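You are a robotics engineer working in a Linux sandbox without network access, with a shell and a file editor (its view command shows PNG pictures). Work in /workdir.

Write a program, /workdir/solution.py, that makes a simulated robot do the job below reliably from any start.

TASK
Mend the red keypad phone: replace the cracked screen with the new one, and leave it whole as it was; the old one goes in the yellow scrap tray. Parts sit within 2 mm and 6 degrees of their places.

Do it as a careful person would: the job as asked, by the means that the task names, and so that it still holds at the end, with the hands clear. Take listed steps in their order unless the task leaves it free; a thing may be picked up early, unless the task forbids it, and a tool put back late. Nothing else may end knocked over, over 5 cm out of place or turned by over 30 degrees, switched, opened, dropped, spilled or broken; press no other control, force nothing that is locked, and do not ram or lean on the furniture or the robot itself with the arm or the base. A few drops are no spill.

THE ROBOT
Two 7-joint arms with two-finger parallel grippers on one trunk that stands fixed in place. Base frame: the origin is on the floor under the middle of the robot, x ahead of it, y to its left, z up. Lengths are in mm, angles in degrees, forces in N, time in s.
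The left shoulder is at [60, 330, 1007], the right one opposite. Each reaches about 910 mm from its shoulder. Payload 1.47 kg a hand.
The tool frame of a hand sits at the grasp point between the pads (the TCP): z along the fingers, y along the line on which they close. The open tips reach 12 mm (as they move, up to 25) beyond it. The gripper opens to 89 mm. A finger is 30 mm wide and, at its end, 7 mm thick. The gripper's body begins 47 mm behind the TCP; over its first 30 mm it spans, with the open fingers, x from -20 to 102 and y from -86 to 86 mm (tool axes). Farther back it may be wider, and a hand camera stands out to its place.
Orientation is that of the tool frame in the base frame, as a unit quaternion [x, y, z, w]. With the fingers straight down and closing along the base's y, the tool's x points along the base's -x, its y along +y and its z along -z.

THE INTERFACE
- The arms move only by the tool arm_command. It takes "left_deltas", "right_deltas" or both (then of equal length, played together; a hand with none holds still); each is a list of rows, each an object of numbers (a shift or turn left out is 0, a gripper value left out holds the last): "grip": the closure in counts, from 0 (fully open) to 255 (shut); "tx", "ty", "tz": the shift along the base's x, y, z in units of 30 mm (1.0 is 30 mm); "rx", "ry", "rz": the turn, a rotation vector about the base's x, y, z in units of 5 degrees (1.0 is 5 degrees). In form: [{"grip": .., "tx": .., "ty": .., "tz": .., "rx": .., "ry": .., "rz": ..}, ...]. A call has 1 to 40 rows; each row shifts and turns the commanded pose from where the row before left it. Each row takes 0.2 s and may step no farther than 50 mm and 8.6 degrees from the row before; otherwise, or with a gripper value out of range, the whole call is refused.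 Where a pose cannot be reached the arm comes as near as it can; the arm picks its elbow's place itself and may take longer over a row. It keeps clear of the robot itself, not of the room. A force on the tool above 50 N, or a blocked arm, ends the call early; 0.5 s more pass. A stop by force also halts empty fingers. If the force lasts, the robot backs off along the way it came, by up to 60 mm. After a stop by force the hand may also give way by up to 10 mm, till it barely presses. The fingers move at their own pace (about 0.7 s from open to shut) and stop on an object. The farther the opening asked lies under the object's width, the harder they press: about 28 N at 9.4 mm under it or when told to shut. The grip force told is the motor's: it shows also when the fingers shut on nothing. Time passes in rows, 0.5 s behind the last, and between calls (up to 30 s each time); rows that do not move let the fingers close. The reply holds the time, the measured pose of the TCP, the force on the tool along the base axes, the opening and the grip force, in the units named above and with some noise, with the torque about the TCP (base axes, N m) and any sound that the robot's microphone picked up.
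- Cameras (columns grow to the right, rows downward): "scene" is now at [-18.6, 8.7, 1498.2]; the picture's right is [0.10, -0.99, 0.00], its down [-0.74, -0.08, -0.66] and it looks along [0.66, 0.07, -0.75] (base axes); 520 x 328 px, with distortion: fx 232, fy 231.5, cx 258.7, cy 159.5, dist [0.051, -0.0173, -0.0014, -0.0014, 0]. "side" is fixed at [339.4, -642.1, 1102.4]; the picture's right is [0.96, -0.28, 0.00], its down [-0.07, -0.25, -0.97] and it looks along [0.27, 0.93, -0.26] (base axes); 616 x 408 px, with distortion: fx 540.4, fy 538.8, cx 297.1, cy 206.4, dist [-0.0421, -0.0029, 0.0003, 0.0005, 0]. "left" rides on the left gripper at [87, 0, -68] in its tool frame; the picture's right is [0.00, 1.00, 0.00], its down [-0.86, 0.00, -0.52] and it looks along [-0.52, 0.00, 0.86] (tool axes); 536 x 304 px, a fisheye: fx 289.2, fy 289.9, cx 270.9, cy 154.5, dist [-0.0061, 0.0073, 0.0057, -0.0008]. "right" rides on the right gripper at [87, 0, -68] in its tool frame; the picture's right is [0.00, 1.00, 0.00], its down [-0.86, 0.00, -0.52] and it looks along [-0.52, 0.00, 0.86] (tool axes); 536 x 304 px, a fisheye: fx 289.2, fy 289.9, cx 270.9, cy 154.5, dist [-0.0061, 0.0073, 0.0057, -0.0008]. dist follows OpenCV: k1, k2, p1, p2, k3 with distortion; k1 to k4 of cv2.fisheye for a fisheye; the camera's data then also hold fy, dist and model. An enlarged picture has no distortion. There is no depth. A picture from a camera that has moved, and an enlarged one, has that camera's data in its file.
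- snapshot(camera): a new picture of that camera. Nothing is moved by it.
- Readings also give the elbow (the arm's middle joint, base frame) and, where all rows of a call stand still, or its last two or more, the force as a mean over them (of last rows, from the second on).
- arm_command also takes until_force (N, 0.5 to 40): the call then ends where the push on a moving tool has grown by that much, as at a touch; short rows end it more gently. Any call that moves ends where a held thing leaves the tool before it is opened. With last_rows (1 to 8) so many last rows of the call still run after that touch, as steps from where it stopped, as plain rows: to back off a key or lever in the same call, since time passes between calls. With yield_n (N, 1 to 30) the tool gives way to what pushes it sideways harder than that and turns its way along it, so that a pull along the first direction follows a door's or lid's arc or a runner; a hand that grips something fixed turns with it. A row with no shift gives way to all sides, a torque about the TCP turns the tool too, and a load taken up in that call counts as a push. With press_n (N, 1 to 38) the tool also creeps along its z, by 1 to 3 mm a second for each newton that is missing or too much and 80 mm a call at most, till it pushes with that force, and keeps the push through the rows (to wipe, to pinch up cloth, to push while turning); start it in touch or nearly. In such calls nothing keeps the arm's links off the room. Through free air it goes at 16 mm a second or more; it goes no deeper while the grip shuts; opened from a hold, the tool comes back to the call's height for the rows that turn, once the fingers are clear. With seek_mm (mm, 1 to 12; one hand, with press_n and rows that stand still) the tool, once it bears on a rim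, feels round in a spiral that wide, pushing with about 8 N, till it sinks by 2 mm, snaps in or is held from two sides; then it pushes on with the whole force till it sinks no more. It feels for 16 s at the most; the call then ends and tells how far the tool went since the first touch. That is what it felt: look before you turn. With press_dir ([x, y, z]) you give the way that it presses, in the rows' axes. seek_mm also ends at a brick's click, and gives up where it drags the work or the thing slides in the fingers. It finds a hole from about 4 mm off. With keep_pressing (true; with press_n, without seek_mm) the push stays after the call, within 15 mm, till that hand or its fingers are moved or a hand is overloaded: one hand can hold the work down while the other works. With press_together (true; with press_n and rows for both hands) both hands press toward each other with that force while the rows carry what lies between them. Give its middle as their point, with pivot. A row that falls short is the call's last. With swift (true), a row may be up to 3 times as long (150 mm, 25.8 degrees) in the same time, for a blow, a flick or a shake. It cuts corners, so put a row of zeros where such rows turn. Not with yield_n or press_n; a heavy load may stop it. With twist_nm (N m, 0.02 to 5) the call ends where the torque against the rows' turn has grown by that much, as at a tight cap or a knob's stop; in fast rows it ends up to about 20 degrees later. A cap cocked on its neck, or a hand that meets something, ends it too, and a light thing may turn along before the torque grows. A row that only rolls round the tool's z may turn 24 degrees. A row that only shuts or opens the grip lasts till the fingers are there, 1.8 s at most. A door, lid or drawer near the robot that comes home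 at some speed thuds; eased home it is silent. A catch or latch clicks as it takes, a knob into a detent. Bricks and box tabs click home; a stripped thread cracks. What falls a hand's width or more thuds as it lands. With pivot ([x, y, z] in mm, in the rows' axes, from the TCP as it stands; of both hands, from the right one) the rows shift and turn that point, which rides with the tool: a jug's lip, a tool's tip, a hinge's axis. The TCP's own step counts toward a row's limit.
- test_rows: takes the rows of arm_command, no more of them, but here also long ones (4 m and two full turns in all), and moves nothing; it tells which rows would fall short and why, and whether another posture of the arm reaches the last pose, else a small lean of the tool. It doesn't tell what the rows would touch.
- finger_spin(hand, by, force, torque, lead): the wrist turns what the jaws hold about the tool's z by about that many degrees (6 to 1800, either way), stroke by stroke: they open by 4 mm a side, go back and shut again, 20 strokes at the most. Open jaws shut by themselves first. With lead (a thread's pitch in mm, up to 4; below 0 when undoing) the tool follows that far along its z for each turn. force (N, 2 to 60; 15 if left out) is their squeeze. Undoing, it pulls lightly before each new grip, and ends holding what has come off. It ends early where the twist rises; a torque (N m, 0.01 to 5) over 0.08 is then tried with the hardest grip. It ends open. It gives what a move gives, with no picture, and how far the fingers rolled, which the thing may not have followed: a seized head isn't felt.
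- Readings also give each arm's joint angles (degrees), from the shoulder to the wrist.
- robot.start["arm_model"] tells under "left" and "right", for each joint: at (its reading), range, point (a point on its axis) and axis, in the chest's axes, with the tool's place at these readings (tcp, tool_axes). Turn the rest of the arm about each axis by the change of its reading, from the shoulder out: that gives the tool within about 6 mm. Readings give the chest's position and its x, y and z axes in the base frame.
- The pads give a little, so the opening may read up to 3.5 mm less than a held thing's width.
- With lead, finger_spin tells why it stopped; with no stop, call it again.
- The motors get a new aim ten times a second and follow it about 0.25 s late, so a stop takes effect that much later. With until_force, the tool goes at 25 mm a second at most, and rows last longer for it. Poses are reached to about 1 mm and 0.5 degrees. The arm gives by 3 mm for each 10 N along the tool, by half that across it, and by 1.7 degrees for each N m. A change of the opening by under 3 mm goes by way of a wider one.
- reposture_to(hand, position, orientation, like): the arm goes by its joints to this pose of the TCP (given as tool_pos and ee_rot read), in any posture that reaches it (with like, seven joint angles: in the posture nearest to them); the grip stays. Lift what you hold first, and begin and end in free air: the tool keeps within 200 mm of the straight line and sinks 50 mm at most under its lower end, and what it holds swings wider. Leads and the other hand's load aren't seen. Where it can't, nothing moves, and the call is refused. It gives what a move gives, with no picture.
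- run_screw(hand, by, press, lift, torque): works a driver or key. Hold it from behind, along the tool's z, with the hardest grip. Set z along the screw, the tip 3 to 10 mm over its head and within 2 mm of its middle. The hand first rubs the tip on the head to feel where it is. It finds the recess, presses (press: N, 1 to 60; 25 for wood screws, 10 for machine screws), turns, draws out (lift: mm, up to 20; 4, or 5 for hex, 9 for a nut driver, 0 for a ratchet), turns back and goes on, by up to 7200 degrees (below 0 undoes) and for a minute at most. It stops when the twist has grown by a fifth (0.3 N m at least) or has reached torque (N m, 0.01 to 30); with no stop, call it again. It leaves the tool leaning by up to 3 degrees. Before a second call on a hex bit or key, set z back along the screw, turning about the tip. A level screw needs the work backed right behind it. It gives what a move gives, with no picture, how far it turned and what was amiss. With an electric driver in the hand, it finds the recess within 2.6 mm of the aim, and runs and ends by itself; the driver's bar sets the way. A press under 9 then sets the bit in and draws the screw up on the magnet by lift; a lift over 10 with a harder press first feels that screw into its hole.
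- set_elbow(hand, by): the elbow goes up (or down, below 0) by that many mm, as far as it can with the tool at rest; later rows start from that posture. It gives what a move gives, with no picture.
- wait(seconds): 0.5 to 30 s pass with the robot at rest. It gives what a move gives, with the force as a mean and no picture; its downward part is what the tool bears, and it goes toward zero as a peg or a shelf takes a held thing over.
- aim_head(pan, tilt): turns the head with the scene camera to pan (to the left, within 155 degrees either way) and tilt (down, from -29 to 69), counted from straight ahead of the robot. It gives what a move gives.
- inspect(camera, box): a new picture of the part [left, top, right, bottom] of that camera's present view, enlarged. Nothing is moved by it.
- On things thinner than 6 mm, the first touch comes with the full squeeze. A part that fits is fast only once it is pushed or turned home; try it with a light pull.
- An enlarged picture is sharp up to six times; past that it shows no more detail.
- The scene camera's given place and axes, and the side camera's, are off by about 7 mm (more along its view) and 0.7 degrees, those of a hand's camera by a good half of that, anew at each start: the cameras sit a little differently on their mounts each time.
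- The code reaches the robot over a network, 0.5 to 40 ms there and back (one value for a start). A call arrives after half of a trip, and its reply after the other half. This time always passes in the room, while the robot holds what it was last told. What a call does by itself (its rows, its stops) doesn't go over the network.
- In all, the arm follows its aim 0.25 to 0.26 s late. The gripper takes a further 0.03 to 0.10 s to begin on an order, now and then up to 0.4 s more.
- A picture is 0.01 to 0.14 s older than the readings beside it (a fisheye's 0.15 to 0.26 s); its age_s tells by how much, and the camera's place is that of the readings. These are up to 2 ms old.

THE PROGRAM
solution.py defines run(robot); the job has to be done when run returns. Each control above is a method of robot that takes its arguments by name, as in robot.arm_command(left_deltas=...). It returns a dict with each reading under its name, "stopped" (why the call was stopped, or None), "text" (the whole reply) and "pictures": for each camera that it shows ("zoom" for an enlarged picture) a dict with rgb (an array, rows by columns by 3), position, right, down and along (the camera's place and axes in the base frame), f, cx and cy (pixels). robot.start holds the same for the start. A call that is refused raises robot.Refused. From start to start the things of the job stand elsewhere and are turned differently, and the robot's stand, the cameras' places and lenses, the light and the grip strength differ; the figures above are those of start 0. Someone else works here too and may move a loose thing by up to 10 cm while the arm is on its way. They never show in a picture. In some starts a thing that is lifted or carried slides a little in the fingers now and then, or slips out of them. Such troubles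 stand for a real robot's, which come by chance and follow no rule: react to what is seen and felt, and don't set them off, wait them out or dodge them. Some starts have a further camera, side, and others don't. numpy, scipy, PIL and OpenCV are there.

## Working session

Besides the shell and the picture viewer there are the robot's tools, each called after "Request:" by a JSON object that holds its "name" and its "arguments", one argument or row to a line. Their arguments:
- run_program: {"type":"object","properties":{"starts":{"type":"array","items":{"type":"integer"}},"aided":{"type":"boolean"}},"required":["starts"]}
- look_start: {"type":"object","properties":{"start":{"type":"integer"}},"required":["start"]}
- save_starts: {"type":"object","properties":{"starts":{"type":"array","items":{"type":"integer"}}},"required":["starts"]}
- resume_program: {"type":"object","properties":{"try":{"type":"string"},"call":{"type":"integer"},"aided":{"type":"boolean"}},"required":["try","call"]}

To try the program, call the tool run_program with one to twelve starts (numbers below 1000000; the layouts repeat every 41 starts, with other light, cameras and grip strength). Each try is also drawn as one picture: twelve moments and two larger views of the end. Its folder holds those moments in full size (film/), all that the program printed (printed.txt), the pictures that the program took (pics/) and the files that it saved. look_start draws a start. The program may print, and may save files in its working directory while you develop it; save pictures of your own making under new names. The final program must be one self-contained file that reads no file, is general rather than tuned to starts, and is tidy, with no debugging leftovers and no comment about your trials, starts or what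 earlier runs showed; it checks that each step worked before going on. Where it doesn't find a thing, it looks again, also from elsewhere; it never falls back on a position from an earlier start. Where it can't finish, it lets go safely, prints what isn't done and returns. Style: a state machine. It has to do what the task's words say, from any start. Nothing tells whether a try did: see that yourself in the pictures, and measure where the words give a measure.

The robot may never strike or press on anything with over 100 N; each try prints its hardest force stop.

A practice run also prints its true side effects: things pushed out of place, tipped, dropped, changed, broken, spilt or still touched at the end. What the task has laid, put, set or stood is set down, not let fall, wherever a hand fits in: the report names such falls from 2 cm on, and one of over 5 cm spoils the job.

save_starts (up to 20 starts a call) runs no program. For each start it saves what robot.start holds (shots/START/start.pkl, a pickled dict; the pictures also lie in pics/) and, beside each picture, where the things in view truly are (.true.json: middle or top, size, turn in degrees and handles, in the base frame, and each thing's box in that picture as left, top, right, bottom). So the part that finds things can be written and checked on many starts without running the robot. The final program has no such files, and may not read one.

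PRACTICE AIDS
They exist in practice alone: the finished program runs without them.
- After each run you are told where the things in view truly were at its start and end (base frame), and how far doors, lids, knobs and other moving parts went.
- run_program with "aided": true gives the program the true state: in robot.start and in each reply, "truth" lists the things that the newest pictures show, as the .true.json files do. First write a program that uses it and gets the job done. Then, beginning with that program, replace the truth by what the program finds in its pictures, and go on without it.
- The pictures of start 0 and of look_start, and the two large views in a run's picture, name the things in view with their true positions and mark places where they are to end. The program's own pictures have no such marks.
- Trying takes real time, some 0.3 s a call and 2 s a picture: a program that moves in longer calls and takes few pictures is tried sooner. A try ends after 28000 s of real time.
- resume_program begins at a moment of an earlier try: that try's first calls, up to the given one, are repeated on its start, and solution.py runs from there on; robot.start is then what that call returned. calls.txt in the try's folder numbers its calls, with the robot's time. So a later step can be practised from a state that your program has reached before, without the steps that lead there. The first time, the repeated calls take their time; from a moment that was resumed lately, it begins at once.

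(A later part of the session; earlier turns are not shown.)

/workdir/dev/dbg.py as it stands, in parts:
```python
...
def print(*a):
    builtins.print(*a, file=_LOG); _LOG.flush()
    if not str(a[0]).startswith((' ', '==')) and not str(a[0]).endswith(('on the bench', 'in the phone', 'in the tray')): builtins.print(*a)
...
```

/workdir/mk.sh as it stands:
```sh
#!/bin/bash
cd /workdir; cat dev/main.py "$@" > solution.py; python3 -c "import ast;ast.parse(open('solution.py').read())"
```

Request:
{"name": "run_program", "arguments": {
  "starts": [27182,4100,14142,28705,28713,28727,28734,28735,28731,28709]
}}

```text
start 27182: the program ran to its end; ended at 649 s after 612 calls; force stops 0; side effects: none; picture: runs/037_start27182/film.png
truly, at the start (base frame, mm): new screen middle [419.0, 90.0, 742.0], turned -119.0 degrees; red front shell middle [550.0, 160.0, 760.0], turned -90.0 degrees; red battery cover middle [550.0, 160.0, 768.0], turned -90.0 degrees; yellow scrap tray top [570.0, -5.0, 744.0], turned -90.0 degrees; kitchen scale middle [450.0, -250.0, 787.0], turned -90.0 degrees; kitchen scale tare button middle [364.0, -305.0, 797.0], slid to -0.0 (shut 0.0, open 2.0); yellow scrap tray middle [570.0, -5.0, 752.0], turned -90.0 degrees; phone leaflet middle [748.0, 154.0, 873.0], turned -91.0 degrees; top left drawer middle [425.0, -316.0, 649.0], slid to 0.0 (shut 0.0, open 280.0)
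truly, at the end (base frame, mm): new screen middle [573.0, 159.0, 759.0], turned -90.0 degrees; red front shell middle [550.0, 160.0, 760.0], turned -90.0 degrees; red battery cover middle [550.0, 160.0, 768.0], turned -90.0 degrees; cracked screen middle [572.0, -3.0, 746.0], turned -90.0 degrees; yellow scrap tray top [570.0, -5.0, 744.0], turned -90.0 degrees; phone leaflet middle [748.0, 154.0, 873.0], turned -91.0 degrees; top left small parts cabinet drawer middle [655.0, -230.0, 1026.0], slid to 0.0 (shut 0.0, open 125.0); kitchen scale tare button middle [364.0, -305.0, 797.0], slid to -0.0 (shut 0.0, open 2.0); second left small parts cabinet drawer middle [655.0, -230.0, 953.0], slid to 0.0 (shut 0.0, open 125.0); kitchen scale middle [450.0, -250.0, 787.0], turned -90.0 degrees; yellow scrap tray middle [570.0, -5.0, 752.0], turned -90.0 degrees; third left small parts cabinet drawer middle [655.0, -230.0, 880.0], slid to 0.0 (shut 0.0, open 125.0); second second small parts cabinet drawer middle [752.0, -230.0, 953.0], slid to 0.0 (shut 0.0, open 125.0); bottom left small parts cabinet drawer middle [655.0, -230.0, 807.0], slid to 0.0 (shut 0.0, open 125.0); third second small parts cabinet drawer middle [752.0, -230.0, 880.0], slid to 0.0 (shut 0.0, open 125.0)
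truly, parts that move: kitchen scale tare button slides from 0 (shut) to 2 (open) mm: -0 at the start, -0 to -0 on the way, -0 at the end; top left drawer slides from 0 (shut) to 280 (open) mm: 0 at the start, 0 to 0 on the way, 0 at the end; lower left drawer slides from 0 (shut) to 280 (open) mm: 0 at the start, 0 to 0 on the way, 0 at the end; top left small parts cabinet drawer slides from 0 (shut) to 125 (open) mm: 0 at the start, 0 to 0 on the way, 0 at the end; second left small parts cabinet drawer slides from 0 (shut) to 125 (open) mm: 0 at the start, 0 to 0 on the way, 0 at the end; third left small parts cabinet drawer slides from 0 (shut) to 125 (open) mm: 0 at the start, 0 to 0 on the way, 0 at the end; second second small parts cabinet drawer slides from 0 (shut) to 125 (open) mm: 0 at the start, 0 to 0 on the way, 0 at the end; bottom left small parts cabinet drawer slides from 0 (shut) to 125 (open) mm: 0 at the start, 0 to 0 on the way, 0 at the end
phone found at [550.  159.8 740.3]
the left arm has brushed something
the left arm has brushed something
LOST t=219.8 w 16.6 gf 0.1 None [404.7 144.3 800.6]
board: slipped out of the fingers
new screen: sits askew in the fingers
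the phone is mended
END 648.6 115 real 885 cpu 61

start 4100: the program ran to its end; ended at 606 s after 563 calls; force stops 0; side effects: none; picture: runs/037_start4100/film.png
truly, at the start (base frame, mm): new screen middle [560.0, -54.0, 749.0], turned -73.0 degrees; red front shell middle [700.0, 160.0, 760.0], turned -90.0 degrees; red battery cover middle [700.0, 160.0, 768.0], turned -90.0 degrees; yellow scrap tray top [681.0, 33.0, 744.0], turned 88.0 degrees; kitchen scale tare button middle [514.0, -305.0, 797.0], slid to -0.0 (shut 0.0, open 2.0); kitchen scale middle [600.0, -250.0, 787.0], turned -90.0 degrees; second left small parts cabinet drawer middle [804.0, -230.0, 953.0], slid to 0.0 (shut 0.0, open 125.0); third left small parts cabinet drawer middle [804.0, -230.0, 880.0], slid to 0.0 (shut 0.0, open 125.0); yellow scrap tray middle [681.0, 33.0, 752.0], turned 88.0 degrees
truly, at the end (base frame, mm): new screen middle [723.0, 160.0, 759.0], turned -90.0 degrees; red front shell middle [700.0, 160.0, 760.0], turned -90.0 degrees; red battery cover middle [700.0, 160.0, 768.0], turned -90.0 degrees; cracked screen middle [682.0, 35.0, 746.0], turned -90.0 degrees; yellow scrap tray top [681.0, 33.0, 744.0], turned 88.0 degrees; yellow scrap tray middle [681.0, 33.0, 752.0], turned 88.0 degrees; kitchen scale tare button middle [514.0, -305.0, 797.0], slid to -0.0 (shut 0.0, open 2.0); phone leaflet middle [985.0, 157.0, 873.0], turned -80.0 degrees; kitchen scale middle [600.0, -250.0, 787.0], turned -90.0 degrees; second left small parts cabinet drawer middle [804.0, -230.0, 953.0], slid to 0.0 (shut 0.0, open 125.0); third left small parts cabinet drawer middle [804.0, -230.0, 880.0], slid to 0.0 (shut 0.0, open 125.0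)
truly, parts that move: kitchen scale tare button slides from 0 (shut) to 2 (open) mm: -0 at the start, -0 to -0 on the way, -0 at the end; second left small parts cabinet drawer slides from 0 (shut) to 125 (open) mm: 0 at the start, 0 to 0 on the way, 0 at the end; third left small parts cabinet drawer slides from 0 (shut) to 125 (open) mm: 0 at the start, 0 to 0 on the way, 0 at the end; bottom left small parts cabinet drawer slides from 0 (shut) to 125 (open) mm: 0 at the start, 0 to 0 on the way, 0 at the end; top left drawer slides from 0 (shut) to 280 (open) mm: 0 at the start, 0 to 0 on the way, 0 at the end; lower left drawer slides from 0 (shut) to 280 (open) mm: 0 at the start, 0 to 0 on the way, 0 at the end
phone found at [700. 160. 740.]
LOST t=476.9 w 24.1 gf 0.0 stopped in row 10 (left hand): the held thing left the tool; the commanded pose is now the measured one [684.4 328.9 786.5]
battery: slipped out of the fingers
the phone is mended
END 606.0 109 real 870 cpu 41

start 14142: the program ran to its end; ended at 695 s after 678 calls; force stops 0; side effects: none; picture: runs/037_start14142/film.png
truly, at the start (base frame, mm): new screen middle [532.0, 54.0, 744.0], turned -64.0 degrees; red front shell middle [700.0, 210.0, 760.0], turned -90.0 degrees; red battery cover middle [700.0, 210.0, 768.0], turned -90.0 degrees; yellow scrap tray top [669.0, 63.0, 744.0], turned 17.0 degrees; kitchen scale middle [600.0, -200.0, 787.0], turned -90.0 degrees; kitchen scale tare button middle [514.0, -255.0, 797.0], slid to -0.0 (shut 0.0, open 2.0); yellow scrap tray middle [669.0, 63.0, 752.0], turned 17.0 degrees; third left small parts cabinet drawer middle [804.0, -180.0, 880.0], slid to 0.0 (shut 0.0, open 125.0); bottom left small parts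 cabinet drawer middle [804.0, -180.0, 807.0], slid to 0.0 (shut 0.0, open 125.0); top left drawer middle [575.0, -266.0, 649.0], slid to 0.0 (shut 0.0, open 280.0)
truly, at the end (base frame, mm): new screen middle [723.0, 209.0, 759.0], turned -90.0 degrees; red front shell middle [700.0, 210.0, 760.0], turned -90.0 degrees; red battery cover middle [700.0, 210.0, 768.0], turned -90.0 degrees; cracked screen middle [669.0, 65.0, 746.0], turned -90.0 degrees; yellow scrap tray top [669.0, 63.0, 744.0], turned 17.0 degrees; phone leaflet middle [923.0, 200.0, 873.0], turned -90.0 degrees; yellow scrap tray middle [669.0, 63.0, 752.0], turned 17.0 degrees; kitchen scale tare button middle [514.0, -255.0, 797.0], slid to -0.0 (shut 0.0, open 2.0); kitchen scale middle [600.0, -200.0, 787.0], turned -90.0 degrees; top left small parts cabinet drawer middle [804.0, -180.0, 1026.0], slid to 0.0 (shut 0.0, open 125.0); second left small parts cabinet drawer middle [804.0, -180.0, 953.0], slid to 0.0 (shut 0.0, open 125.0); third left small parts cabinet drawer middle [804.0, -180.0, 880.0], slid to 0.0 (shut 0.0, open 125.0); second second small parts cabinet drawer middle [901.0, -180.0, 953.0], slid to 0.0 (shut 0.0, open 125.0)
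truly, parts that move: kitchen scale tare button slides from 0 (shut) to 2 (open) mm: -0 at the start, -0 to -0 on the way, -0 at the end; third left small parts cabinet drawer slides from 0 (shut) to 125 (open) mm: 0 at the start, 0 to 0 on the way, 0 at the end; bottom left small parts cabinet drawer slides from 0 (shut) to 125 (open) mm: 0 at the start, 0 to 0 on the way, 0 at the end; top left drawer slides from 0 (shut) to 280 (open) mm: 0 at the start, 0 to 0 on the way, 0 at the end; lower left drawer slides from 0 (shut) to 280 (open) mm: 0 at the start, 0 to 0 on the way, 0 at the end; top left small parts cabinet drawer slides from 0 (shut) to 125 (open) mm: 0 at the start, 0 to 0 on the way, 0 at the end; second left small parts cabinet drawer slides from 0 (shut) to 125 (open) mm: 0 at the start, 0 to 0 on the way, 0 at the end; second second small parts cabinet drawer slides from 0 (shut) to 125 (open) mm: 0 at the start, 0 to 0 on the way, 0 at the end
phone found at [699.8 210.  739.8]
new screen: no room for the fingers
new screen: no room for the fingers
new screen: dragging it into the open
new screen: the fingers found no hold
new screen: no room for the fingers
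new screen: dragging it into the open
the phone is mended
END 694.5 127 real 950 cpu 51

start 28705: the program ran to its end; ended at 626 s after 591 calls; force stops 0; side effects: none; picture: runs/037_start28705/film.png
truly, at the start (base frame, mm): new screen middle [391.0, 103.0, 742.0], turned -98.0 degrees; red front shell middle [550.0, 160.0, 760.0], turned -90.0 degrees; red battery cover middle [550.0, 160.0, 768.0], turned -90.0 degrees; yellow scrap tray top [557.0, 18.0, 744.0], turned -164.0 degrees; second left small parts cabinet drawer middle [654.0, -230.0, 953.0], slid to 0.0 (shut 0.0, open 125.0); kitchen scale middle [450.0, -250.0, 787.0], turned -90.0 degrees; third left small parts cabinet drawer middle [654.0, -230.0, 880.0], slid to 0.0 (shut 0.0, open 125.0); yellow scrap tray middle [557.0, 18.0, 752.0], turned -164.0 degrees; bottom left small parts cabinet drawer middle [654.0, -230.0, 807.0], slid to 0.0 (shut 0.0, open 125.0); kitchen scale tare button middle [364.0, -305.0, 797.0], slid to -0.0 (shut 0.0, open 2.0); top left drawer middle [425.0, -316.0, 649.0], slid to 0.0 (shut 0.0, open 280.0); phone leaflet middle [786.0, 131.0, 873.0], turned -82.0 degrees
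truly, at the end (base frame, mm): new screen middle [573.0, 160.0, 759.0], turned -90.0 degrees; red front shell middle [550.0, 160.0, 760.0], turned -90.0 degrees; red battery cover middle [550.0, 160.0, 768.0], turned -90.0 degrees; cracked screen middle [558.0, 20.0, 746.0], turned -90.0 degrees; yellow scrap tray top [557.0, 18.0, 744.0], turned -164.0 degrees; top left small parts cabinet drawer middle [654.0, -230.0, 1026.0], slid to 0.0 (shut 0.0, open 125.0); kitchen scale tare button middle [364.0, -305.0, 797.0], slid to -0.0 (shut 0.0, open 2.0); phone leaflet middle [786.0, 131.0, 873.0], turned -82.0 degrees; second left small parts cabinet drawer middle [654.0, -230.0, 953.0], slid to 0.0 (shut 0.0, open 125.0); kitchen scale middle [450.0, -250.0, 787.0], turned -90.0 degrees; yellow scrap tray middle [557.0, 18.0, 752.0], turned -164.0 degrees; third left small parts cabinet drawer middle [654.0, -230.0, 880.0], slid to 0.0 (shut 0.0, open 125.0); second second small parts cabinet drawer middle [751.0, -230.0, 953.0], slid to 0.0 (shut 0.0, open 125.0); bottom left small parts cabinet drawer middle [654.0, -230.0, 807.0], slid to 0.0 (shut 0.0, open 125.0); third second small parts cabinet drawer middle [751.0, -230.0, 880.0], slid to 0.0 (shut 0.0, open 125.0)
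truly, parts that move: second left small parts cabinet drawer slides from 0 (shut) to 125 (open) mm: 0 at the start, 0 to 0 on the way, 0 at the end; third left small parts cabinet drawer slides from 0 (shut) to 125 (open) mm: 0 at the start, 0 to 0 on the way, 0 at the end; bottom left small parts cabinet drawer slides from 0 (shut) to 125 (open) mm: 0 at the start, 0 to 0 on the way, 0 at the end; kitchen scale tare button slides from 0 (shut) to 2 (open) mm: -0 at the start, -0 to -0 on the way, -0 at the end; top left drawer slides from 0 (shut) to 280 (open) mm: 0 at the start, 0 to 0 on the way, 0 at the end; top left small parts cabinet drawer slides from 0 (shut) to 125 (open) mm: 0 at the start, 0 to 0 on the way, 0 at the end; second second small parts cabinet drawer slides from 0 (shut) to 125 (open) mm: 0 at the start, 0 to 0 on the way, 0 at the end; third second small parts cabinet drawer slides from 0 (shut) to 125 (open) mm: 0 at the start, 0 to 0 on the way, 0 at the end
phone found at [550.2 159.8 740.5]
the left arm has brushed something
the left arm has brushed something
inner frame: did not go home
battery: not seen where it was
the phone is mended
END 626.1 112 real 857 cpu 50

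start 28713: the program ran to its end; ended at 559 s after 544 calls; force stops 0; side effects: none; picture: runs/037_start28713/film.png
truly, at the start (base frame, mm): new screen middle [415.0, 112.0, 742.0], turned -93.0 degrees; red front shell middle [550.0, 160.0, 760.0], turned -90.0 degrees; red battery cover middle [550.0, 160.0, 768.0], turned -90.0 degrees; yellow scrap tray top [543.0, 33.0, 744.0], turned -158.0 degrees; top left small parts cabinet drawer middle [654.0, -230.0, 1026.0], slid to 0.0 (shut 0.0, open 125.0); second left small parts cabinet drawer middle [654.0, -230.0, 953.0], slid to 0.0 (shut 0.0, open 125.0); yellow scrap tray middle [543.0, 33.0, 752.0], turned -158.0 degrees; third left small parts cabinet drawer middle [654.0, -230.0, 880.0], slid to 0.0 (shut 0.0, open 125.0); kitchen scale middle [450.0, -250.0, 787.0], turned -90.0 degrees; bottom left small parts cabinet drawer middle [654.0, -230.0, 807.0], slid to 0.0 (shut 0.0, open 125.0); top second small parts cabinet drawer middle [751.0, -230.0, 1026.0], slid to 0.0 (shut 0.0, open 125.0); second second small parts cabinet drawer middle [751.0, -230.0, 953.0], slid to 0.0 (shut 0.0, open 125.0); kitchen scale tare button middle [364.0, -305.0, 797.0], slid to -0.0 (shut 0.0, open 2.0); third second small parts cabinet drawer middle [751.0, -230.0, 880.0], slid to 0.0 (shut 0.0, open 125.0); bottom second small parts cabinet drawer middle [751.0, -230.0, 807.0], slid to 0.0 (shut 0.0, open 125.0); phone leaflet middle [847.0, 143.0, 873.0], turned -98.0 degrees
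truly, at the end (base frame, mm): new screen middle [573.0, 160.0, 759.0], turned -90.0 degrees; red front shell middle [550.0, 160.0, 760.0], turned -90.0 degrees; red battery cover middle [550.0, 160.0, 768.0], turned -90.0 degrees; cracked screen middle [544.0, 34.0, 746.0], turned -90.0 degrees; yellow scrap tray top [543.0, 33.0, 744.0], turned -158.0 degrees; top left small parts cabinet drawer middle [654.0, -230.0, 1026.0], slid to 0.0 (shut 0.0, open 125.0); kitchen scale tare button middle [364.0, -305.0, 797.0], slid to -0.0 (shut 0.0, open 2.0); second left small parts cabinet drawer middle [654.0, -230.0, 953.0], slid to 0.0 (shut 0.0, open 125.0); kitchen scale middle [450.0, -250.0, 787.0], turned -90.0 degrees; yellow scrap tray middle [543.0, 33.0, 752.0], turned -158.0 degrees; phone leaflet middle [847.0, 143.0, 873.0], turned -98.0 degrees; third left small parts cabinet drawer middle [654.0, -230.0, 880.0], slid to 0.0 (shut 0.0, open 125.0); top second small parts cabinet drawer middle [751.0, -230.0, 1026.0], slid to 0.0 (shut 0.0, open 125.0); second second small parts cabinet drawer middle [751.0, -230.0, 953.0], slid to 0.0 (shut 0.0, open 125.0); bottom left small parts cabinet drawer middle [654.0, -230.0, 807.0], slid to 0.0 (shut 0.0, open 125.0); third second small parts cabinet drawer middle [751.0, -230.0, 880.0], slid to 0.0 (shut 0.0, open 125.0)
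truly, parts that move: top left small parts cabinet drawer slides from 0 (shut) to 125 (open) mm: 0 at the start, 0 to 0 on the way, 0 at the end; second left small parts cabinet drawer slides from 0 (shut) to 125 (open) mm: 0 at the start, 0 to 0 on the way, 0 at the end; third left small parts cabinet drawer slides from 0 (shut) to 125 (open) mm: 0 at the start, 0 to 0 on the way, 0 at the end; bottom left small parts cabinet drawer slides from 0 (shut) to 125 (open) mm: 0 at the start, 0 to 0 on the way, 0 at the end; top second small parts cabinet drawer slides from 0 (shut) to 125 (open) mm: 0 at the start, 0 to 0 on the way, 0 at the end; second second small parts cabinet drawer slides from 0 (shut) to 125 (open) mm: 0 at the start, 0 to 0 on the way, 0 at the end; kitchen scale tare button slides from 0 (shut) to 2 (open) mm: -0 at the start, -0 to -0 on the way, -0 at the end; third second small parts cabinet drawer slides from 0 (shut) to 125 (open) mm: 0 at the start, 0 to 0 on the way, 0 at the end
phone found at [549.9 159.9 739.8]
the phone is mended
END 559.5 105 real 826 cpu 41

start 28727: the program ran to its end; ended at 605 s after 570 calls; force stops 0; side effects: none; picture: runs/037_start28727/film.png
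truly, at the start (base frame, mm): new screen middle [428.0, 155.0, 742.0], turned -94.0 degrees; red front shell middle [550.0, 160.0, 760.0], turned -90.0 degrees; red battery cover middle [550.0, 160.0, 768.0], turned -90.0 degrees; yellow scrap tray top [570.0, 35.0, 744.0], turned -114.0 degrees; top left small parts cabinet drawer middle [655.0, -230.0, 1026.0], slid to 0.0 (shut 0.0, open 125.0); second left small parts cabinet drawer middle [655.0, -230.0, 953.0], slid to 0.0 (shut 0.0, open 125.0); kitchen scale middle [450.0, -250.0, 787.0], turned -90.0 degrees; kitchen scale tare button middle [364.0, -305.0, 797.0], slid to -0.0 (shut 0.0, open 2.0); third left small parts cabinet drawer middle [655.0, -230.0, 880.0], slid to 0.0 (shut 0.0, open 125.0); yellow scrap tray middle [570.0, 35.0, 752.0], turned -114.0 degrees; bottom left small parts cabinet drawer middle [655.0, -230.0, 807.0], slid to 0.0 (shut 0.0, open 125.0); phone leaflet middle [818.0, 170.0, 873.0], turned -89.0 degrees
truly, at the end (base frame, mm): new screen middle [573.0, 160.0, 759.0], turned -90.0 degrees; red front shell middle [550.0, 160.0, 760.0], turned -90.0 degrees; red battery cover middle [550.0, 160.0, 768.0], turned -90.0 degrees; cracked screen middle [572.0, 38.0, 746.0], turned -90.0 degrees; yellow scrap tray top [570.0, 35.0, 744.0], turned -114.0 degrees; top left small parts cabinet drawer middle [655.0, -230.0, 1026.0], slid to 0.0 (shut 0.0, open 125.0); kitchen scale tare button middle [364.0, -305.0, 797.0], slid to -0.0 (shut 0.0, open 2.0); second left small parts cabinet drawer middle [655.0, -230.0, 953.0], slid to 0.0 (shut 0.0, open 125.0); yellow scrap tray middle [570.0, 35.0, 752.0], turned -114.0 degrees; phone leaflet middle [818.0, 170.0, 873.0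], turned -89.0 degrees; kitchen scale middle [450.0, -250.0, 787.0], turned -90.0 degrees; third left small parts cabinet drawer middle [655.0, -230.0, 880.0], slid to 0.0 (shut 0.0, open 125.0); second second small parts cabinet drawer middle [752.0, -230.0, 953.0], slid to 0.0 (shut 0.0, open 125.0); bottom left small parts cabinet drawer middle [655.0, -230.0, 807.0], slid to 0.0 (shut 0.0, open 125.0); third second small parts cabinet drawer middle [752.0, -230.0, 880.0], slid to 0.0 (shut 0.0, open 125.0)
truly, parts that move: top left small parts cabinet drawer slides from 0 (shut) to 125 (open) mm: 0 at the start, 0 to 0 on the way, 0 at the end; second left small parts cabinet drawer slides from 0 (shut) to 125 (open) mm: 0 at the start, 0 to 0 on the way, 0 at the end; kitchen scale tare button slides from 0 (shut) to 2 (open) mm: -0 at the start, -0 to -0 on the way, -0 at the end; third left small parts cabinet drawer slides from 0 (shut) to 125 (open) mm: 0 at the start, 0 to 0 on the way, 0 at the end; bottom left small parts cabinet drawer slides from 0 (shut) to 125 (open) mm: 0 at the start, 0 to 0 on the way, 0 at the end; bottom second small parts cabinet drawer slides from 0 (shut) to 125 (open) mm: 0 at the start, 0 to 0 on the way, 0 at the end; top left drawer slides from 0 (shut) to 280 (open) mm: 0 at the start, 0 to 0 on the way, 0 at the end; second second small parts cabinet drawer slides from 0 (shut) to 125 (open) mm: 0 at the start, 0 to 0 on the way, 0 at the end
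phone found at [550. 160. 740.]
the left arm has brushed something
PRESS t=83.0 ['stops so far: 1'] [394.3 310.2 840. ] [44.2, 371.7, 1301.6]
the left arm has brushed something
new screen: not seen where it was
the phone is mended
END 604.8 110 real 880 cpu 48

start 28734: the program ran to its end; ended at 590 s after 562 calls; force stops 0; side effects: none; picture: runs/037_start28734/film.png
truly, at the start (base frame, mm): new screen middle [468.0, -46.0, 742.0], turned -60.0 degrees; red front shell middle [550.0, 160.0, 760.0], turned -90.0 degrees; red battery cover middle [550.0, 160.0, 768.0], turned -90.0 degrees; yellow scrap tray top [411.0, 151.0, 744.0], turned -1.0 degrees; top left small parts cabinet drawer middle [654.0, -230.0, 1026.0], slid to 0.0 (shut 0.0, open 125.0); second left small parts cabinet drawer middle [654.0, -230.0, 953.0], slid to 0.0 (shut 0.0, open 125.0); third left small parts cabinet drawer middle [654.0, -230.0, 880.0], slid to 0.0 (shut 0.0, open 125.0); kitchen scale middle [450.0, -250.0, 787.0], turned -90.0 degrees; yellow scrap tray middle [411.0, 151.0, 752.0], turned -1.0 degrees; top second small parts cabinet drawer middle [751.0, -230.0, 1026.0], slid to 0.0 (shut 0.0, open 125.0); bottom left small parts cabinet drawer middle [654.0, -230.0, 807.0], slid to 0.0 (shut 0.0, open 125.0); phone leaflet middle [761.0, 233.0, 873.0], turned -90.0 degrees; second second small parts cabinet drawer middle [751.0, -230.0, 953.0], slid to 0.0 (shut 0.0, open 125.0); kitchen scale tare button middle [364.0, -305.0, 797.0], slid to -0.0 (shut 0.0, open 2.0); third second small parts cabinet drawer middle [751.0, -230.0, 880.0], slid to 0.0 (shut 0.0, open 125.0); bottom second small parts cabinet drawer middle [751.0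, -230.0, 807.0], slid to 0.0 (shut 0.0, open 125.0)
truly, at the end (base frame, mm): new screen middle [572.0, 159.0, 759.0], turned -90.0 degrees; red front shell middle [550.0, 160.0, 760.0], turned -90.0 degrees; red battery cover middle [550.0, 160.0, 768.0], turned -90.0 degrees; cracked screen middle [413.0, 152.0, 746.0], turned -90.0 degrees; yellow scrap tray top [411.0, 151.0, 744.0], turned -1.0 degrees; phone leaflet middle [761.0, 233.0, 873.0], turned -90.0 degrees; top left small parts cabinet drawer middle [654.0, -230.0, 1026.0], slid to 0.0 (shut 0.0, open 125.0); kitchen scale tare button middle [364.0, -305.0, 797.0], slid to -0.0 (shut 0.0, open 2.0); second left small parts cabinet drawer middle [654.0, -230.0, 953.0], slid to 0.0 (shut 0.0, open 125.0); kitchen scale middle [450.0, -250.0, 787.0], turned -90.0 degrees; yellow scrap tray middle [411.0, 151.0, 752.0], turned -1.0 degrees; third left small parts cabinet drawer middle [654.0, -230.0, 880.0], slid to 0.0 (shut 0.0, open 125.0); top second small parts cabinet drawer middle [751.0, -230.0, 1026.0], slid to 0.0 (shut 0.0, open 125.0); second second small parts cabinet drawer middle [751.0, -230.0, 953.0], slid to 0.0 (shut 0.0, open 125.0); bottom left small parts cabinet drawer middle [654.0, -230.0, 807.0], slid to 0.0 (shut 0.0, open 125.0); third second small parts cabinet drawer middle [751.0, -230.0, 880.0], slid to 0.0 (shut 0.0, open 125.0)
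truly, parts that move: top left small parts cabinet drawer slides from 0 (shut) to 125 (open) mm: 0 at the start, 0 to 0 on the way, 0 at the end; second left small parts cabinet drawer slides from 0 (shut) to 125 (open) mm: 0 at the start, 0 to 0 on the way, 0 at the end; third left small parts cabinet drawer slides from 0 (shut) to 125 (open) mm: 0 at the start, 0 to 0 on the way, 0 at the end; top second small parts cabinet drawer slides from 0 (shut) to 125 (open) mm: 0 at the start, 0 to 0 on the way, 0 at the end; bottom left small parts cabinet drawer slides from 0 (shut) to 125 (open) mm: 0 at the start, 0 to 0 on the way, 0 at the end; second second small parts cabinet drawer slides from 0 (shut) to 125 (open) mm: 0 at the start, 0 to 0 on the way, 0 at the end; kitchen scale tare button slides from 0 (shut) to 2 (open) mm: -0 at the start, -0 to -0 on the way, -0 at the end; third second small parts cabinet drawer slides from 0 (shut) to 125 (open) mm: 0 at the start, 0 to 0 on the way, 0 at the end
phone found at [550.1 160.1 739.9]
the left arm has brushed something
PRESS t=85.1 ['hardest press of base, trunk or arm so far: 52 N', 'stops so far: 1'] [387.4 325.5 846.2] [32.8, 362.4, 1303.4]
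the phone is mended
END 589.6 105 real 841 cpu 41

start 28735: the program ran to its end; ended at 574 s after 551 calls; force stops 0; side effects: none; picture: runs/037_start28735/film.png
truly, at the start (base frame, mm): new screen middle [433.0, 151.0, 742.0], turned -87.0 degrees; red front shell middle [550.0, 160.0, 760.0], turned -90.0 degrees; red battery cover middle [550.0, 160.0, 768.0], turned -90.0 degrees; yellow scrap tray top [519.0, 15.0, 744.0], turned -105.0 degrees; top left small parts cabinet drawer middle [654.0, -230.0, 1026.0], slid to 0.0 (shut 0.0, open 125.0); yellow scrap tray middle [519.0, 15.0, 752.0], turned -105.0 degrees; second left small parts cabinet drawer middle [654.0, -230.0, 953.0], slid to 0.0 (shut 0.0, open 125.0); third left small parts cabinet drawer middle [654.0, -230.0, 880.0], slid to 0.0 (shut 0.0, open 125.0); kitchen scale middle [450.0, -250.0, 787.0], turned -90.0 degrees; bottom left small parts cabinet drawer middle [654.0, -230.0, 807.0], slid to 0.0 (shut 0.0, open 125.0); top second small parts cabinet drawer middle [751.0, -230.0, 1026.0], slid to 0.0 (shut 0.0, open 125.0); second second small parts cabinet drawer middle [751.0, -230.0, 953.0], slid to 0.0 (shut 0.0, open 125.0); kitchen scale tare button middle [364.0, -305.0, 797.0], slid to -0.0 (shut 0.0, open 2.0); third second small parts cabinet drawer middle [751.0, -230.0, 880.0], slid to 0.0 (shut 0.0, open 125.0); bottom second small parts cabinet drawer middle [751.0, -230.0, 807.0], slid to 0.0 (shut 0.0, open 125.0); phone leaflet middle [819.0, 150.0, 873.0], turned -92.0 degrees
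truly, at the end (base frame, mm): new screen middle [573.0, 159.0, 759.0], turned -90.0 degrees; red front shell middle [550.0, 160.0, 760.0], turned -90.0 degrees; red battery cover middle [550.0, 160.0, 768.0], turned -90.0 degrees; cracked screen middle [521.0, 18.0, 746.0], turned -90.0 degrees; yellow scrap tray top [519.0, 15.0, 744.0], turned -105.0 degrees; top left small parts cabinet drawer middle [654.0, -230.0, 1026.0], slid to 0.0 (shut 0.0, open 125.0); kitchen scale tare button middle [364.0, -305.0, 797.0], slid to -0.0 (shut 0.0, open 2.0); second left small parts cabinet drawer middle [654.0, -230.0, 953.0], slid to 0.0 (shut 0.0, open 125.0); kitchen scale middle [450.0, -250.0, 787.0], turned -90.0 degrees; phone leaflet middle [819.0, 150.0, 873.0], turned -92.0 degrees; yellow scrap tray middle [519.0, 15.0, 752.0], turned -105.0 degrees; third left small parts cabinet drawer middle [654.0, -230.0, 880.0], slid to 0.0 (shut 0.0, open 125.0); top second small parts cabinet drawer middle [751.0, -230.0, 1026.0], slid to 0.0 (shut 0.0, open 125.0); second second small parts cabinet drawer middle [751.0, -230.0, 953.0], slid to 0.0 (shut 0.0, open 125.0); bottom left small parts cabinet drawer middle [654.0, -230.0, 807.0], slid to 0.0 (shut 0.0, open 125.0); third second small parts cabinet drawer middle [751.0, -230.0, 880.0], slid to 0.0 (shut 0.0, open 125.0)
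truly, parts that move: top left small parts cabinet drawer slides from 0 (shut) to 125 (open) mm: 0 at the start, 0 to 0 on the way, 0 at the end; second left small parts cabinet drawer slides from 0 (shut) to 125 (open) mm: 0 at the start, 0 to 0 on the way, 0 at the end; third left small parts cabinet drawer slides from 0 (shut) to 125 (open) mm: 0 at the start, 0 to 0 on the way, 0 at the end; bottom left small parts cabinet drawer slides from 0 (shut) to 125 (open) mm: 0 at the start, 0 to 0 on the way, 0 at the end; top second small parts cabinet drawer slides from 0 (shut) to 125 (open) mm: 0 at the start, 0 to 0 on the way, 0 at the end; second second small parts cabinet drawer slides from 0 (shut) to 125 (open) mm: 0 at the start, 0 to 0 on the way, 0 at the end; kitchen scale tare button slides from 0 (shut) to 2 (open) mm: -0 at the start, -0 to -0 on the way, -0 at the end; third second small parts cabinet drawer slides from 0 (shut) to 125 (open) mm: 0 at the start, 0 to 0 on the way, 0 at the end
phone found at [549.9 159.9 740.1]
the phone is mended
END 574.1 105 real 830 cpu 40

start 28731: the program ran to its end; ended at 687 s after 654 calls; force stops 0; side effects: none; picture: runs/037_start28731/film.png
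truly, at the start (base frame, mm): new screen middle [386.0, 221.0, 742.0], turned -69.0 degrees; red front shell middle [550.0, 210.0, 760.0], turned -90.0 degrees; red battery cover middle [550.0, 210.0, 768.0], turned -90.0 degrees; yellow scrap tray top [524.0, 55.0, 744.0], turned 104.0 degrees; top left small parts cabinet drawer middle [654.0, -180.0, 1026.0], slid to 0.0 (shut 0.0, open 125.0); second left small parts cabinet drawer middle [654.0, -180.0, 953.0], slid to 0.0 (shut 0.0, open 125.0); third left small parts cabinet drawer middle [654.0, -180.0, 880.0], slid to 0.0 (shut 0.0, open 125.0); yellow scrap tray middle [524.0, 55.0, 752.0], turned 104.0 degrees; kitchen scale middle [450.0, -200.0, 787.0], turned -90.0 degrees; top second small parts cabinet drawer middle [751.0, -180.0, 1026.0], slid to 0.0 (shut 0.0, open 125.0); gold SIM tray middle [751.0, -198.0, 1010.0], turned -80.0 degrees; second second small parts cabinet drawer middle [751.0, -180.0, 953.0], slid to 0.0 (shut 0.0, open 125.0); bottom left small parts cabinet drawer middle [654.0, -180.0, 807.0], slid to 0.0 (shut 0.0, open 125.0); kitchen scale tare button middle [364.0, -255.0, 797.0], slid to -0.0 (shut 0.0, open 2.0); third second small parts cabinet drawer middle [751.0, -180.0, 880.0], slid to 0.0 (shut 0.0, open 125.0); bottom second small parts cabinet drawer middle [751.0, -180.0, 807.0], slid to 0.0 (shut 0.0, open 125.0)
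truly, at the end (base frame, mm): new screen middle [572.0, 210.0, 759.0], turned -90.0 degrees; red front shell middle [550.0, 210.0, 760.0], turned -90.0 degrees; red battery cover middle [550.0, 210.0, 768.0], turned -90.0 degrees; cracked screen middle [526.0, 58.0, 746.0], turned -90.0 degrees; yellow scrap tray top [524.0, 55.0, 744.0], turned 104.0 degrees; phone leaflet middle [798.0, 234.0, 873.0], turned -74.0 degrees; kitchen scale tare button middle [364.0, -255.0, 797.0], slid to -0.0 (shut 0.0, open 2.0); top left small parts cabinet drawer middle [654.0, -180.0, 1026.0], slid to 0.0 (shut 0.0, open 125.0); kitchen scale middle [450.0, -200.0, 787.0], turned -90.0 degrees; yellow scrap tray middle [524.0, 55.0, 752.0], turned 104.0 degrees; second left small parts cabinet drawer middle [654.0, -180.0, 953.0], slid to 0.0 (shut 0.0, open 125.0); third left small parts cabinet drawer middle [654.0, -180.0, 880.0], slid to 0.0 (shut 0.0, open 125.0); gold SIM tray middle [751.0, -198.0, 1010.0], turned -80.0 degrees; top second small parts cabinet drawer middle [751.0, -180.0, 1026.0], slid to 0.0 (shut 0.0, open 125.0); second second small parts cabinet drawer middle [751.0, -180.0, 953.0], slid to 0.0 (shut 0.0, open 125.0); bottom left small parts cabinet drawer middle [654.0, -180.0, 807.0], slid to 0.0 (shut 0.0, open 125.0)
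truly, parts that move: top left small parts cabinet drawer slides from 0 (shut) to 125 (open) mm: 0 at the start, 0 to 0 on the way, 0 at the end; second left small parts cabinet drawer slides from 0 (shut) to 125 (open) mm: 0 at the start, 0 to 0 on the way, 0 at the end; third left small parts cabinet drawer slides from 0 (shut) to 125 (open) mm: 0 at the start, 0 to 0 on the way, 0 at the end; top second small parts cabinet drawer slides from 0 (shut) to 125 (open) mm: 0 at the start, 0 to 0 on the way, 0 at the end; second second small parts cabinet drawer slides from 0 (shut) to 125 (open) mm: 0 at the start, 0 to 0 on the way, 0 at the end; bottom left small parts cabinet drawer slides from 0 (shut) to 125 (open) mm: 0 at the start, 0 to 0 on the way, 0 at the end; kitchen scale tare button slides from 0 (shut) to 2 (open) mm: -0 at the start, -0 to -0 on the way, -0 at the end; third second small parts cabinet drawer slides from 0 (shut) to 125 (open) mm: 0 at the start, 0 to 0 on the way, 0 at the end
phone found at [550.3 210.  739.9]
LOST t=429.1 w 43.8 gf 0.0 stopped in row 8 (left hand): the held thing left the tool; the commanded pose is now the measured one [504.  237.4 802.4]
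inner frame: slipped out of the fingers
inner frame: did not go home
LOST t=503.8 w 43.5 gf 0.0 stopped in row 4 (left hand): the held thing left the tool; the commanded pose is now the measured one [548.2 212.3 796.5]
inner frame: slipped out of the fingers
the phone is mended
END 687.3 120 real 1021 cpu 57

start 28709: the program ran to its end; ended at 573 s after 535 calls; force stops 0; side effects: none; picture: runs/037_start28709/film.png
truly, at the start (base frame, mm): new screen middle [433.0, 145.0, 742.0], turned -87.0 degrees; red front shell middle [600.0, 160.0, 760.0], turned -90.0 degrees; red battery cover middle [600.0, 160.0, 768.0], turned -90.0 degrees; yellow scrap tray top [620.0, -5.0, 744.0], turned -90.0 degrees; kitchen scale middle [500.0, -250.0, 787.0], turned -90.0 degrees; kitchen scale tare button middle [414.0, -305.0, 797.0], slid to -0.0 (shut 0.0, open 2.0); top left small parts cabinet drawer middle [704.0, -230.0, 1026.0], slid to 0.0 (shut 0.0, open 125.0); second left small parts cabinet drawer middle [704.0, -230.0, 953.0], slid to 0.0 (shut 0.0, open 125.0); third left small parts cabinet drawer middle [704.0, -230.0, 880.0], slid to 0.0 (shut 0.0, open 125.0); yellow scrap tray middle [620.0, -5.0, 752.0], turned -90.0 degrees; bottom left small parts cabinet drawer middle [704.0, -230.0, 807.0], slid to 0.0 (shut 0.0, open 125.0)
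truly, at the end (base frame, mm): new screen middle [623.0, 159.0, 759.0], turned -90.0 degrees; red front shell middle [600.0, 160.0, 760.0], turned -90.0 degrees; red battery cover middle [600.0, 160.0, 768.0], turned -90.0 degrees; cracked screen middle [619.0, -2.0, 746.0], turned -90.0 degrees; yellow scrap tray top [620.0, -5.0, 744.0], turned -90.0 degrees; kitchen scale tare button middle [414.0, -305.0, 797.0], slid to -0.0 (shut 0.0, open 2.0); kitchen scale middle [500.0, -250.0, 787.0], turned -90.0 degrees; phone leaflet middle [862.0, 206.0, 873.0], turned -89.0 degrees; top left small parts cabinet drawer middle [704.0, -230.0, 1026.0], slid to 0.0 (shut 0.0, open 125.0); yellow scrap tray middle [620.0, -5.0, 752.0], turned -90.0 degrees; second left small parts cabinet drawer middle [704.0, -230.0, 953.0], slid to 0.0 (shut 0.0, open 125.0); third left small parts cabinet drawer middle [704.0, -230.0, 880.0], slid to 0.0 (shut 0.0, open 125.0); top second small parts cabinet drawer middle [801.0, -230.0, 1026.0], slid to 0.0 (shut 0.0, open 125.0); bottom left small parts cabinet drawer middle [704.0, -230.0, 807.0], slid to 0.0 (shut 0.0, open 125.0)
truly, parts that move: kitchen scale tare button slides from 0 (shut) to 2 (open) mm: -0 at the start, -0 to -0 on the way, -0 at the end; top left small parts cabinet drawer slides from 0 (shut) to 125 (open) mm: 0 at the start, 0 to 0 on the way, 0 at the end; second left small parts cabinet drawer slides from 0 (shut) to 125 (open) mm: 0 at the start, 0 to 0 on the way, 0 at the end; third left small parts cabinet drawer slides from 0 (shut) to 125 (open) mm: 0 at the start, 0 to 0 on the way, 0 at the end; bottom left small parts cabinet drawer slides from 0 (shut) to 125 (open) mm: 0 at the start, 0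 to 0 on the way, 0 at the end; top left drawer slides from 0 (shut) to 280 (open) mm: 0 at the start, 0 to 0 on the way, 0 at the end; lower left drawer slides from 0 (shut) to 280 (open) mm: 0 at the start, 0 to 0 on the way, 0 at the end; top second small parts cabinet drawer slides from 0 (shut) to 125 (open) mm: 0 at the start, 0 to 0 on the way, 0 at the end
phone found at [599.9 159.8 740.1]
the phone is mended
END 573.2 105 real 842 cpu 39
```

```bash
cd /workdir && ./mk.sh && for s in 27182 28727 28734; do echo "#### $s"; grep -m1 -B12 -A6 "brushed" runs/037_start$s/log.txt | grep -v "fit \|hold \|touch'" | cut -c1-235; done
```

```text
#### 27182
== set_down t=65 elbow_y<=236 [42.6, 23.7, -24.8, 116.3, 14.7, 42.8, 8.9]
    posture HELD [41.3, 1.7, -31.3, 145.2, 2.5, 33.7, 8.1] -> [41.4, 1.3, -31.2, 145.5, 1.6, 33.4, 8.9] [-0.25  0.12  0.23 -0.21  0.16  0.04]
    feel 38.0 F3.5 went 38.1 False
    feel 9.9 F2.5 went 4.9 True
== release t=78 elbow_y<=357 [38.1, 1.3, -33.5, 156.2, 1.8, 22.8, 3.1]
== look t=80 elbow_y<=329 [37.7, -1.4, -33.8, 155.8, -2.5, 26.1, 6.4]
the left arm has brushed something
      ! t=81.8 [394.8 305.7 848.6] F [0.3, 1.4, 0.1] w 74.0 ['the left forearm leant on something, up to 14 N']
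the left arm has brushed something
      ! t=83.2 [395.  306.  888.9] F [0.4, 0.2, -0.2] w 74.0 ['the left forearm leant on something, up to 15 N']
    posture [33.8, -16.2, -30.4, 152.9, -12.7, 42.6, 13.9] -> [4.3, -19.5, 0.0, 150.1, -0.5, 49.9, 4.6] 
    posture [4.5, -14.4, -0.2, 153.1, -0.2, 41.5, 4.4] -> [4.7, -6.6, -0.5, 142.4, 1.0, 55.9, 3.6] 
#### 28727
== set_down t=66 elbow_y<=237 [42.9, 23.9, -25.0, 116.2, 14.3, 43.0, 9.3]
    posture HELD [41.5, 1.4, -32.0, 145.4, 1.2, 33.5, 8.8] -> [41.6, 1.1, -31.9, 145.5, 0.8, 33.6, 9.2] [-0.01 -0.11 -0.23  0.19 -0.27 -0.07]
    feel 38.1 F3.5 went 38.1 False
    feel 10.0 F2.5 went 4.8 True
== release t=78 elbow_y<=357 [38.2, 0.7, -34.7, 157.0, 1.1, 22.1, 2.6]
== look t=81 elbow_y<=334 [37.5, -2.3, -34.9, 156.7, -3.0, 24.8, 5.5]
the left arm has brushed something
PRESS t=83.0 ['stops so far: 1'] [394.3 310.2 840. ] [44.2, 371.7, 1301.6]
      ! t=83.0 [394.3 310.2 840. ] F [0.1, 0.1, 0.5] w 74.0 ['the left forearm leant on something, up to 18 N', 'stopped in row 1 (left hand): the arm was blocked (forearm on something outside); the commanded pose is now the measured o
the left arm has brushed something
      ! t=84.4 [394.6 310.5 880.3] F [0.6, 0.5, -0.5] w 74.0 ['the left forearm leant on something, up to 9 N']
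    posture [33.6, -15.6, -31.5, 154.4, -12.8, 39.4, 13.1] -> [3.5, -19.4, -0.2, 151.9, 0.0, 47.0, 3.4] 
    posture [3.5, -15.1, -0.4, 154.0, -0.1, 40.8, 3.4] -> [3.6, -6.1, -0.6, 141.7, 0.7, 56.2, 2.8] 
#### 28734
== set_down t=66 elbow_y<=244 [39.9, 23.0, -21.6, 116.8, 11.8, 42.0, 11.2]
    posture HELD [36.5, -0.3, -28.5, 147.3, -0.9, 32.6, 8.9] -> [36.4, -0.3, -28.6, 147.0, -0.9, 32.8, 8.7] [ 0.32 -0.1  -0.37  0.27  0.13 -0.11]
    feel 38.2 F3.5 went 39.3 False
    feel 8.9 F2.5 went 3.6 True
== release t=79 elbow_y<=361 [32.5, -0.5, -32.5, 157.9, -0.2, 22.3, 0.3]
== look t=82 elbow_y<=342 [31.6, -3.9, -32.4, 158.0, -4.5, 25.0, 3.4]
the left arm has brushed something
PRESS t=85.1 ['hardest press of base, trunk or arm so far: 52 N', 'stops so far: 1'] [387.4 325.5 846.2] [32.8, 362.4, 1303.4]
      ! t=85.1 [387.4 325.5 846.2] F [-0.3, 0.0, -0.3] w 73.8 ['the left forearm leant on something, up to 53 N', 'stopped in row 1 (left hand): the arm was blocked (forearm on something outside); the commanded pose is now the measured
    posture [21.7, -16.7, -21.4, 154.9, -9.8, 41.6, 7.7] -> [0.7, -21.1, 0.3, 152.0, -0.5, 49.5, 0.5] 
    posture [0.6, -15.9, -0.4, 154.9, 0.0, 41.0, 0.1] -> [0.4, -7.4, -0.7, 143.3, 0.0, 55.9, -0.3] 
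    posture [0.5, -7.4, -0.5, 143.0, -0.5, 56.3, 0.4] -> [6.0, -6.0, 5.5, 141.8, 3.3, 55.9, 9.1] 
```

```bash
cd /workdir && grep -n "reposture" runs/037_start28734/calls.txt | head -8; cat > dev/exp.py <<'E'


def run(robot):
    np.set_printoptions(precision=1, suppress=True, linewidth=200)
    import pickle
    start = robot.start
    def show(tag, r):
        print(tag, r['time_s'], r['left_tool_pos'], r['left_joint angles'], r['left_elbow'], r['left_width'], r['stopped'],
              [l[:200] for l in r['text'].split('\n') if not l.startswith(('left_', 'right_', 'time_s', 'chest', 'head', 'arm_model', 'left joints allow'))][:4])
    show('start', start)
    p, q = start['left_tool_pos'], start['left_ee_rot']
    j = start['left_joint angles']
    like = [3.0, j[1], j[0] + j[2] - 3.0, j[3], j[4], j[5], j[6]]
    show('same pose, near like', robot.reposture_to(hand='left', position=p, orientation=q, like=like))
    show('up 3', robot.reposture_to(hand='left', position=[p[0], p[1], p[2] + 3], orientation=q, like=like))
    show('up 8', robot.reposture_to(hand='left', position=[p[0], p[1], p[2] + 11], orientation=q, like=like))
    show('goal', robot.reposture_to(hand='left', position=[388, 326, p[2]], orientation=q, like=[0.5, -10, 0, 157, 0, 32, 0]))
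E
./mk.sh dev/exp.py
```

```text
4:4 9.7 s reposture_to
18:18 25.6 s reposture_to
61:61 70.5 s reposture_to
73:73 86.4 s reposture_to
75:75 88.4 s reposture_to
80:80 92.4 s reposture_to
88:88 99.5 s reposture_to
116:116 124.7 s reposture_to
```

Request:
{"name": "resume_program", "arguments": {
  "try": "037_start28734",
  "call": 60
}}

```text
start 28734: the program ran to its end; ended at 75 s after 4 calls; force stops 0; side effects: mend cover is still touched; picture: runs/038_start28734/film.png
truly, at the start (base frame, mm): new screen middle [468.0, -46.0, 742.0], turned -60.0 degrees; red front shell middle [550.0, 160.0, 760.0], turned -90.0 degrees; red battery cover middle [550.0, 160.0, 768.0], turned -90.0 degrees; yellow scrap tray top [411.0, 151.0, 744.0], turned -1.0 degrees; top left small parts cabinet drawer middle [654.0, -230.0, 1026.0], slid to 0.0 (shut 0.0, open 125.0); second left small parts cabinet drawer middle [654.0, -230.0, 953.0], slid to 0.0 (shut 0.0, open 125.0); third left small parts cabinet drawer middle [654.0, -230.0, 880.0], slid to 0.0 (shut 0.0, open 125.0); kitchen scale middle [450.0, -250.0, 787.0], turned -90.0 degrees; yellow scrap tray middle [411.0, 151.0, 752.0], turned -1.0 degrees; top second small parts cabinet drawer middle [751.0, -230.0, 1026.0], slid to 0.0 (shut 0.0, open 125.0); bottom left small parts cabinet drawer middle [654.0, -230.0, 807.0], slid to 0.0 (shut 0.0, open 125.0); phone leaflet middle [761.0, 233.0, 873.0], turned -90.0 degrees; second second small parts cabinet drawer middle [751.0, -230.0, 953.0], slid to 0.0 (shut 0.0, open 125.0); kitchen scale tare button middle [364.0, -305.0, 797.0], slid to -0.0 (shut 0.0, open 2.0); third second small parts cabinet drawer middle [751.0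, -230.0, 880.0], slid to 0.0 (shut 0.0, open 125.0); bottom second small parts cabinet drawer middle [751.0, -230.0, 807.0], slid to 0.0 (shut 0.0, open 125.0)
truly, at the end (base frame, mm): new screen middle [468.0, -46.0, 742.0], turned -60.0 degrees; small white battery middle [536.0, 160.0, 772.0], turned -90.0 degrees; red front shell middle [550.0, 160.0, 760.0], turned -90.0 degrees; black inner frame middle [550.0, 160.0, 765.0], turned -90.0 degrees; red battery cover middle [388.0, 326.0, 793.0], turned -90.0 degrees; yellow scrap tray top [411.0, 151.0, 744.0], turned -1.0 degrees; yellow scrap tray middle [411.0, 151.0, 752.0], turned -1.0 degrees; top left small parts cabinet drawer middle [654.0, -230.0, 1026.0], slid to 0.0 (shut 0.0, open 125.0); kitchen scale tare button middle [364.0, -305.0, 797.0], slid to -0.0 (shut 0.0, open 2.0); second left small parts cabinet drawer middle [654.0, -230.0, 953.0], slid to 0.0 (shut 0.0, open 125.0); kitchen scale middle [450.0, -250.0, 787.0], turned -90.0 degrees; third left small parts cabinet drawer middle [654.0, -230.0, 880.0], slid to 0.0 (shut 0.0, open 125.0); phone leaflet middle [761.0, 233.0, 873.0], turned -90.0 degrees; top second small parts cabinet drawer middle [751.0, -230.0, 1026.0], slid to 0.0 (shut 0.0, open 125.0); second second small parts cabinet drawer middle [751.0, -230.0, 953.0], slid to 0.0 (shut 0.0, open 125.0); bottom left small parts cabinet drawer middle [654.0, -230.0, 807.0], slid to 0.0 (shut 0.0, open 125.0)
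truly, parts that move: top left small parts cabinet drawer slides from 0 (shut) to 125 (open) mm: 0 at the start, 0 to 0 on the way, 0 at the end; second left small parts cabinet drawer slides from 0 (shut) to 125 (open) mm: 0 at the start, 0 to 0 on the way, 0 at the end; third left small parts cabinet drawer slides from 0 (shut) to 125 (open) mm: 0 at the start, 0 to 0 on the way, 0 at the end; top second small parts cabinet drawer slides from 0 (shut) to 125 (open) mm: 0 at the start, 0 to 0 on the way, 0 at the end; bottom left small parts cabinet drawer slides from 0 (shut) to 125 (open) mm: 0 at the start, 0 to 0 on the way, 0 at the end; second second small parts cabinet drawer slides from 0 (shut) to 125 (open) mm: 0 at the start, 0 to 0 on the way, 0 at the end; kitchen scale tare button slides from 0 (shut) to 2 (open) mm: -0 at the start, -0 to -0 on the way, -0 at the end; third second small parts cabinet drawer slides from 0 (shut) to 125 (open) mm: 0 at the start, 0 to 0 on the way, 0 at the end
start 69.4 [436.9, 277.8, 809.8] [36.5, -0.3, -28.4, 147.0, -1.1, 33.1, 8.8] [113.1, 323.7, 1296.9] 58.8 None []
same pose, near like 70.8 [437.2, 277.6, 809.7] [36.5, -0.2, -28.4, 146.9, -1.1, 33.1, 8.8] [113.1, 323.7, 1296.9] 58.8 None []
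up 3 72.2 [437.3, 277.7, 812.8] [36.4, -0.8, -28.4, 146.8, -1.6, 33.7, 9.2] [110.0, 323.2, 1301.1] 58.8 None []
up 8 73.6 [437.3, 277.5, 821.3] [8.2, -2.0, 0.0, 146.5, -0.9, 35.4, 8.7] [100.9, 325.5, 1301.2] 58.8 None []
goal 74.5 [387.9, 326.4, 809.9] [4.7, -9.7, -4.0, 157.4, -2.1, 32.0, 2.4] [62.1, 334.1, 1303.2] 58.8 None []
```

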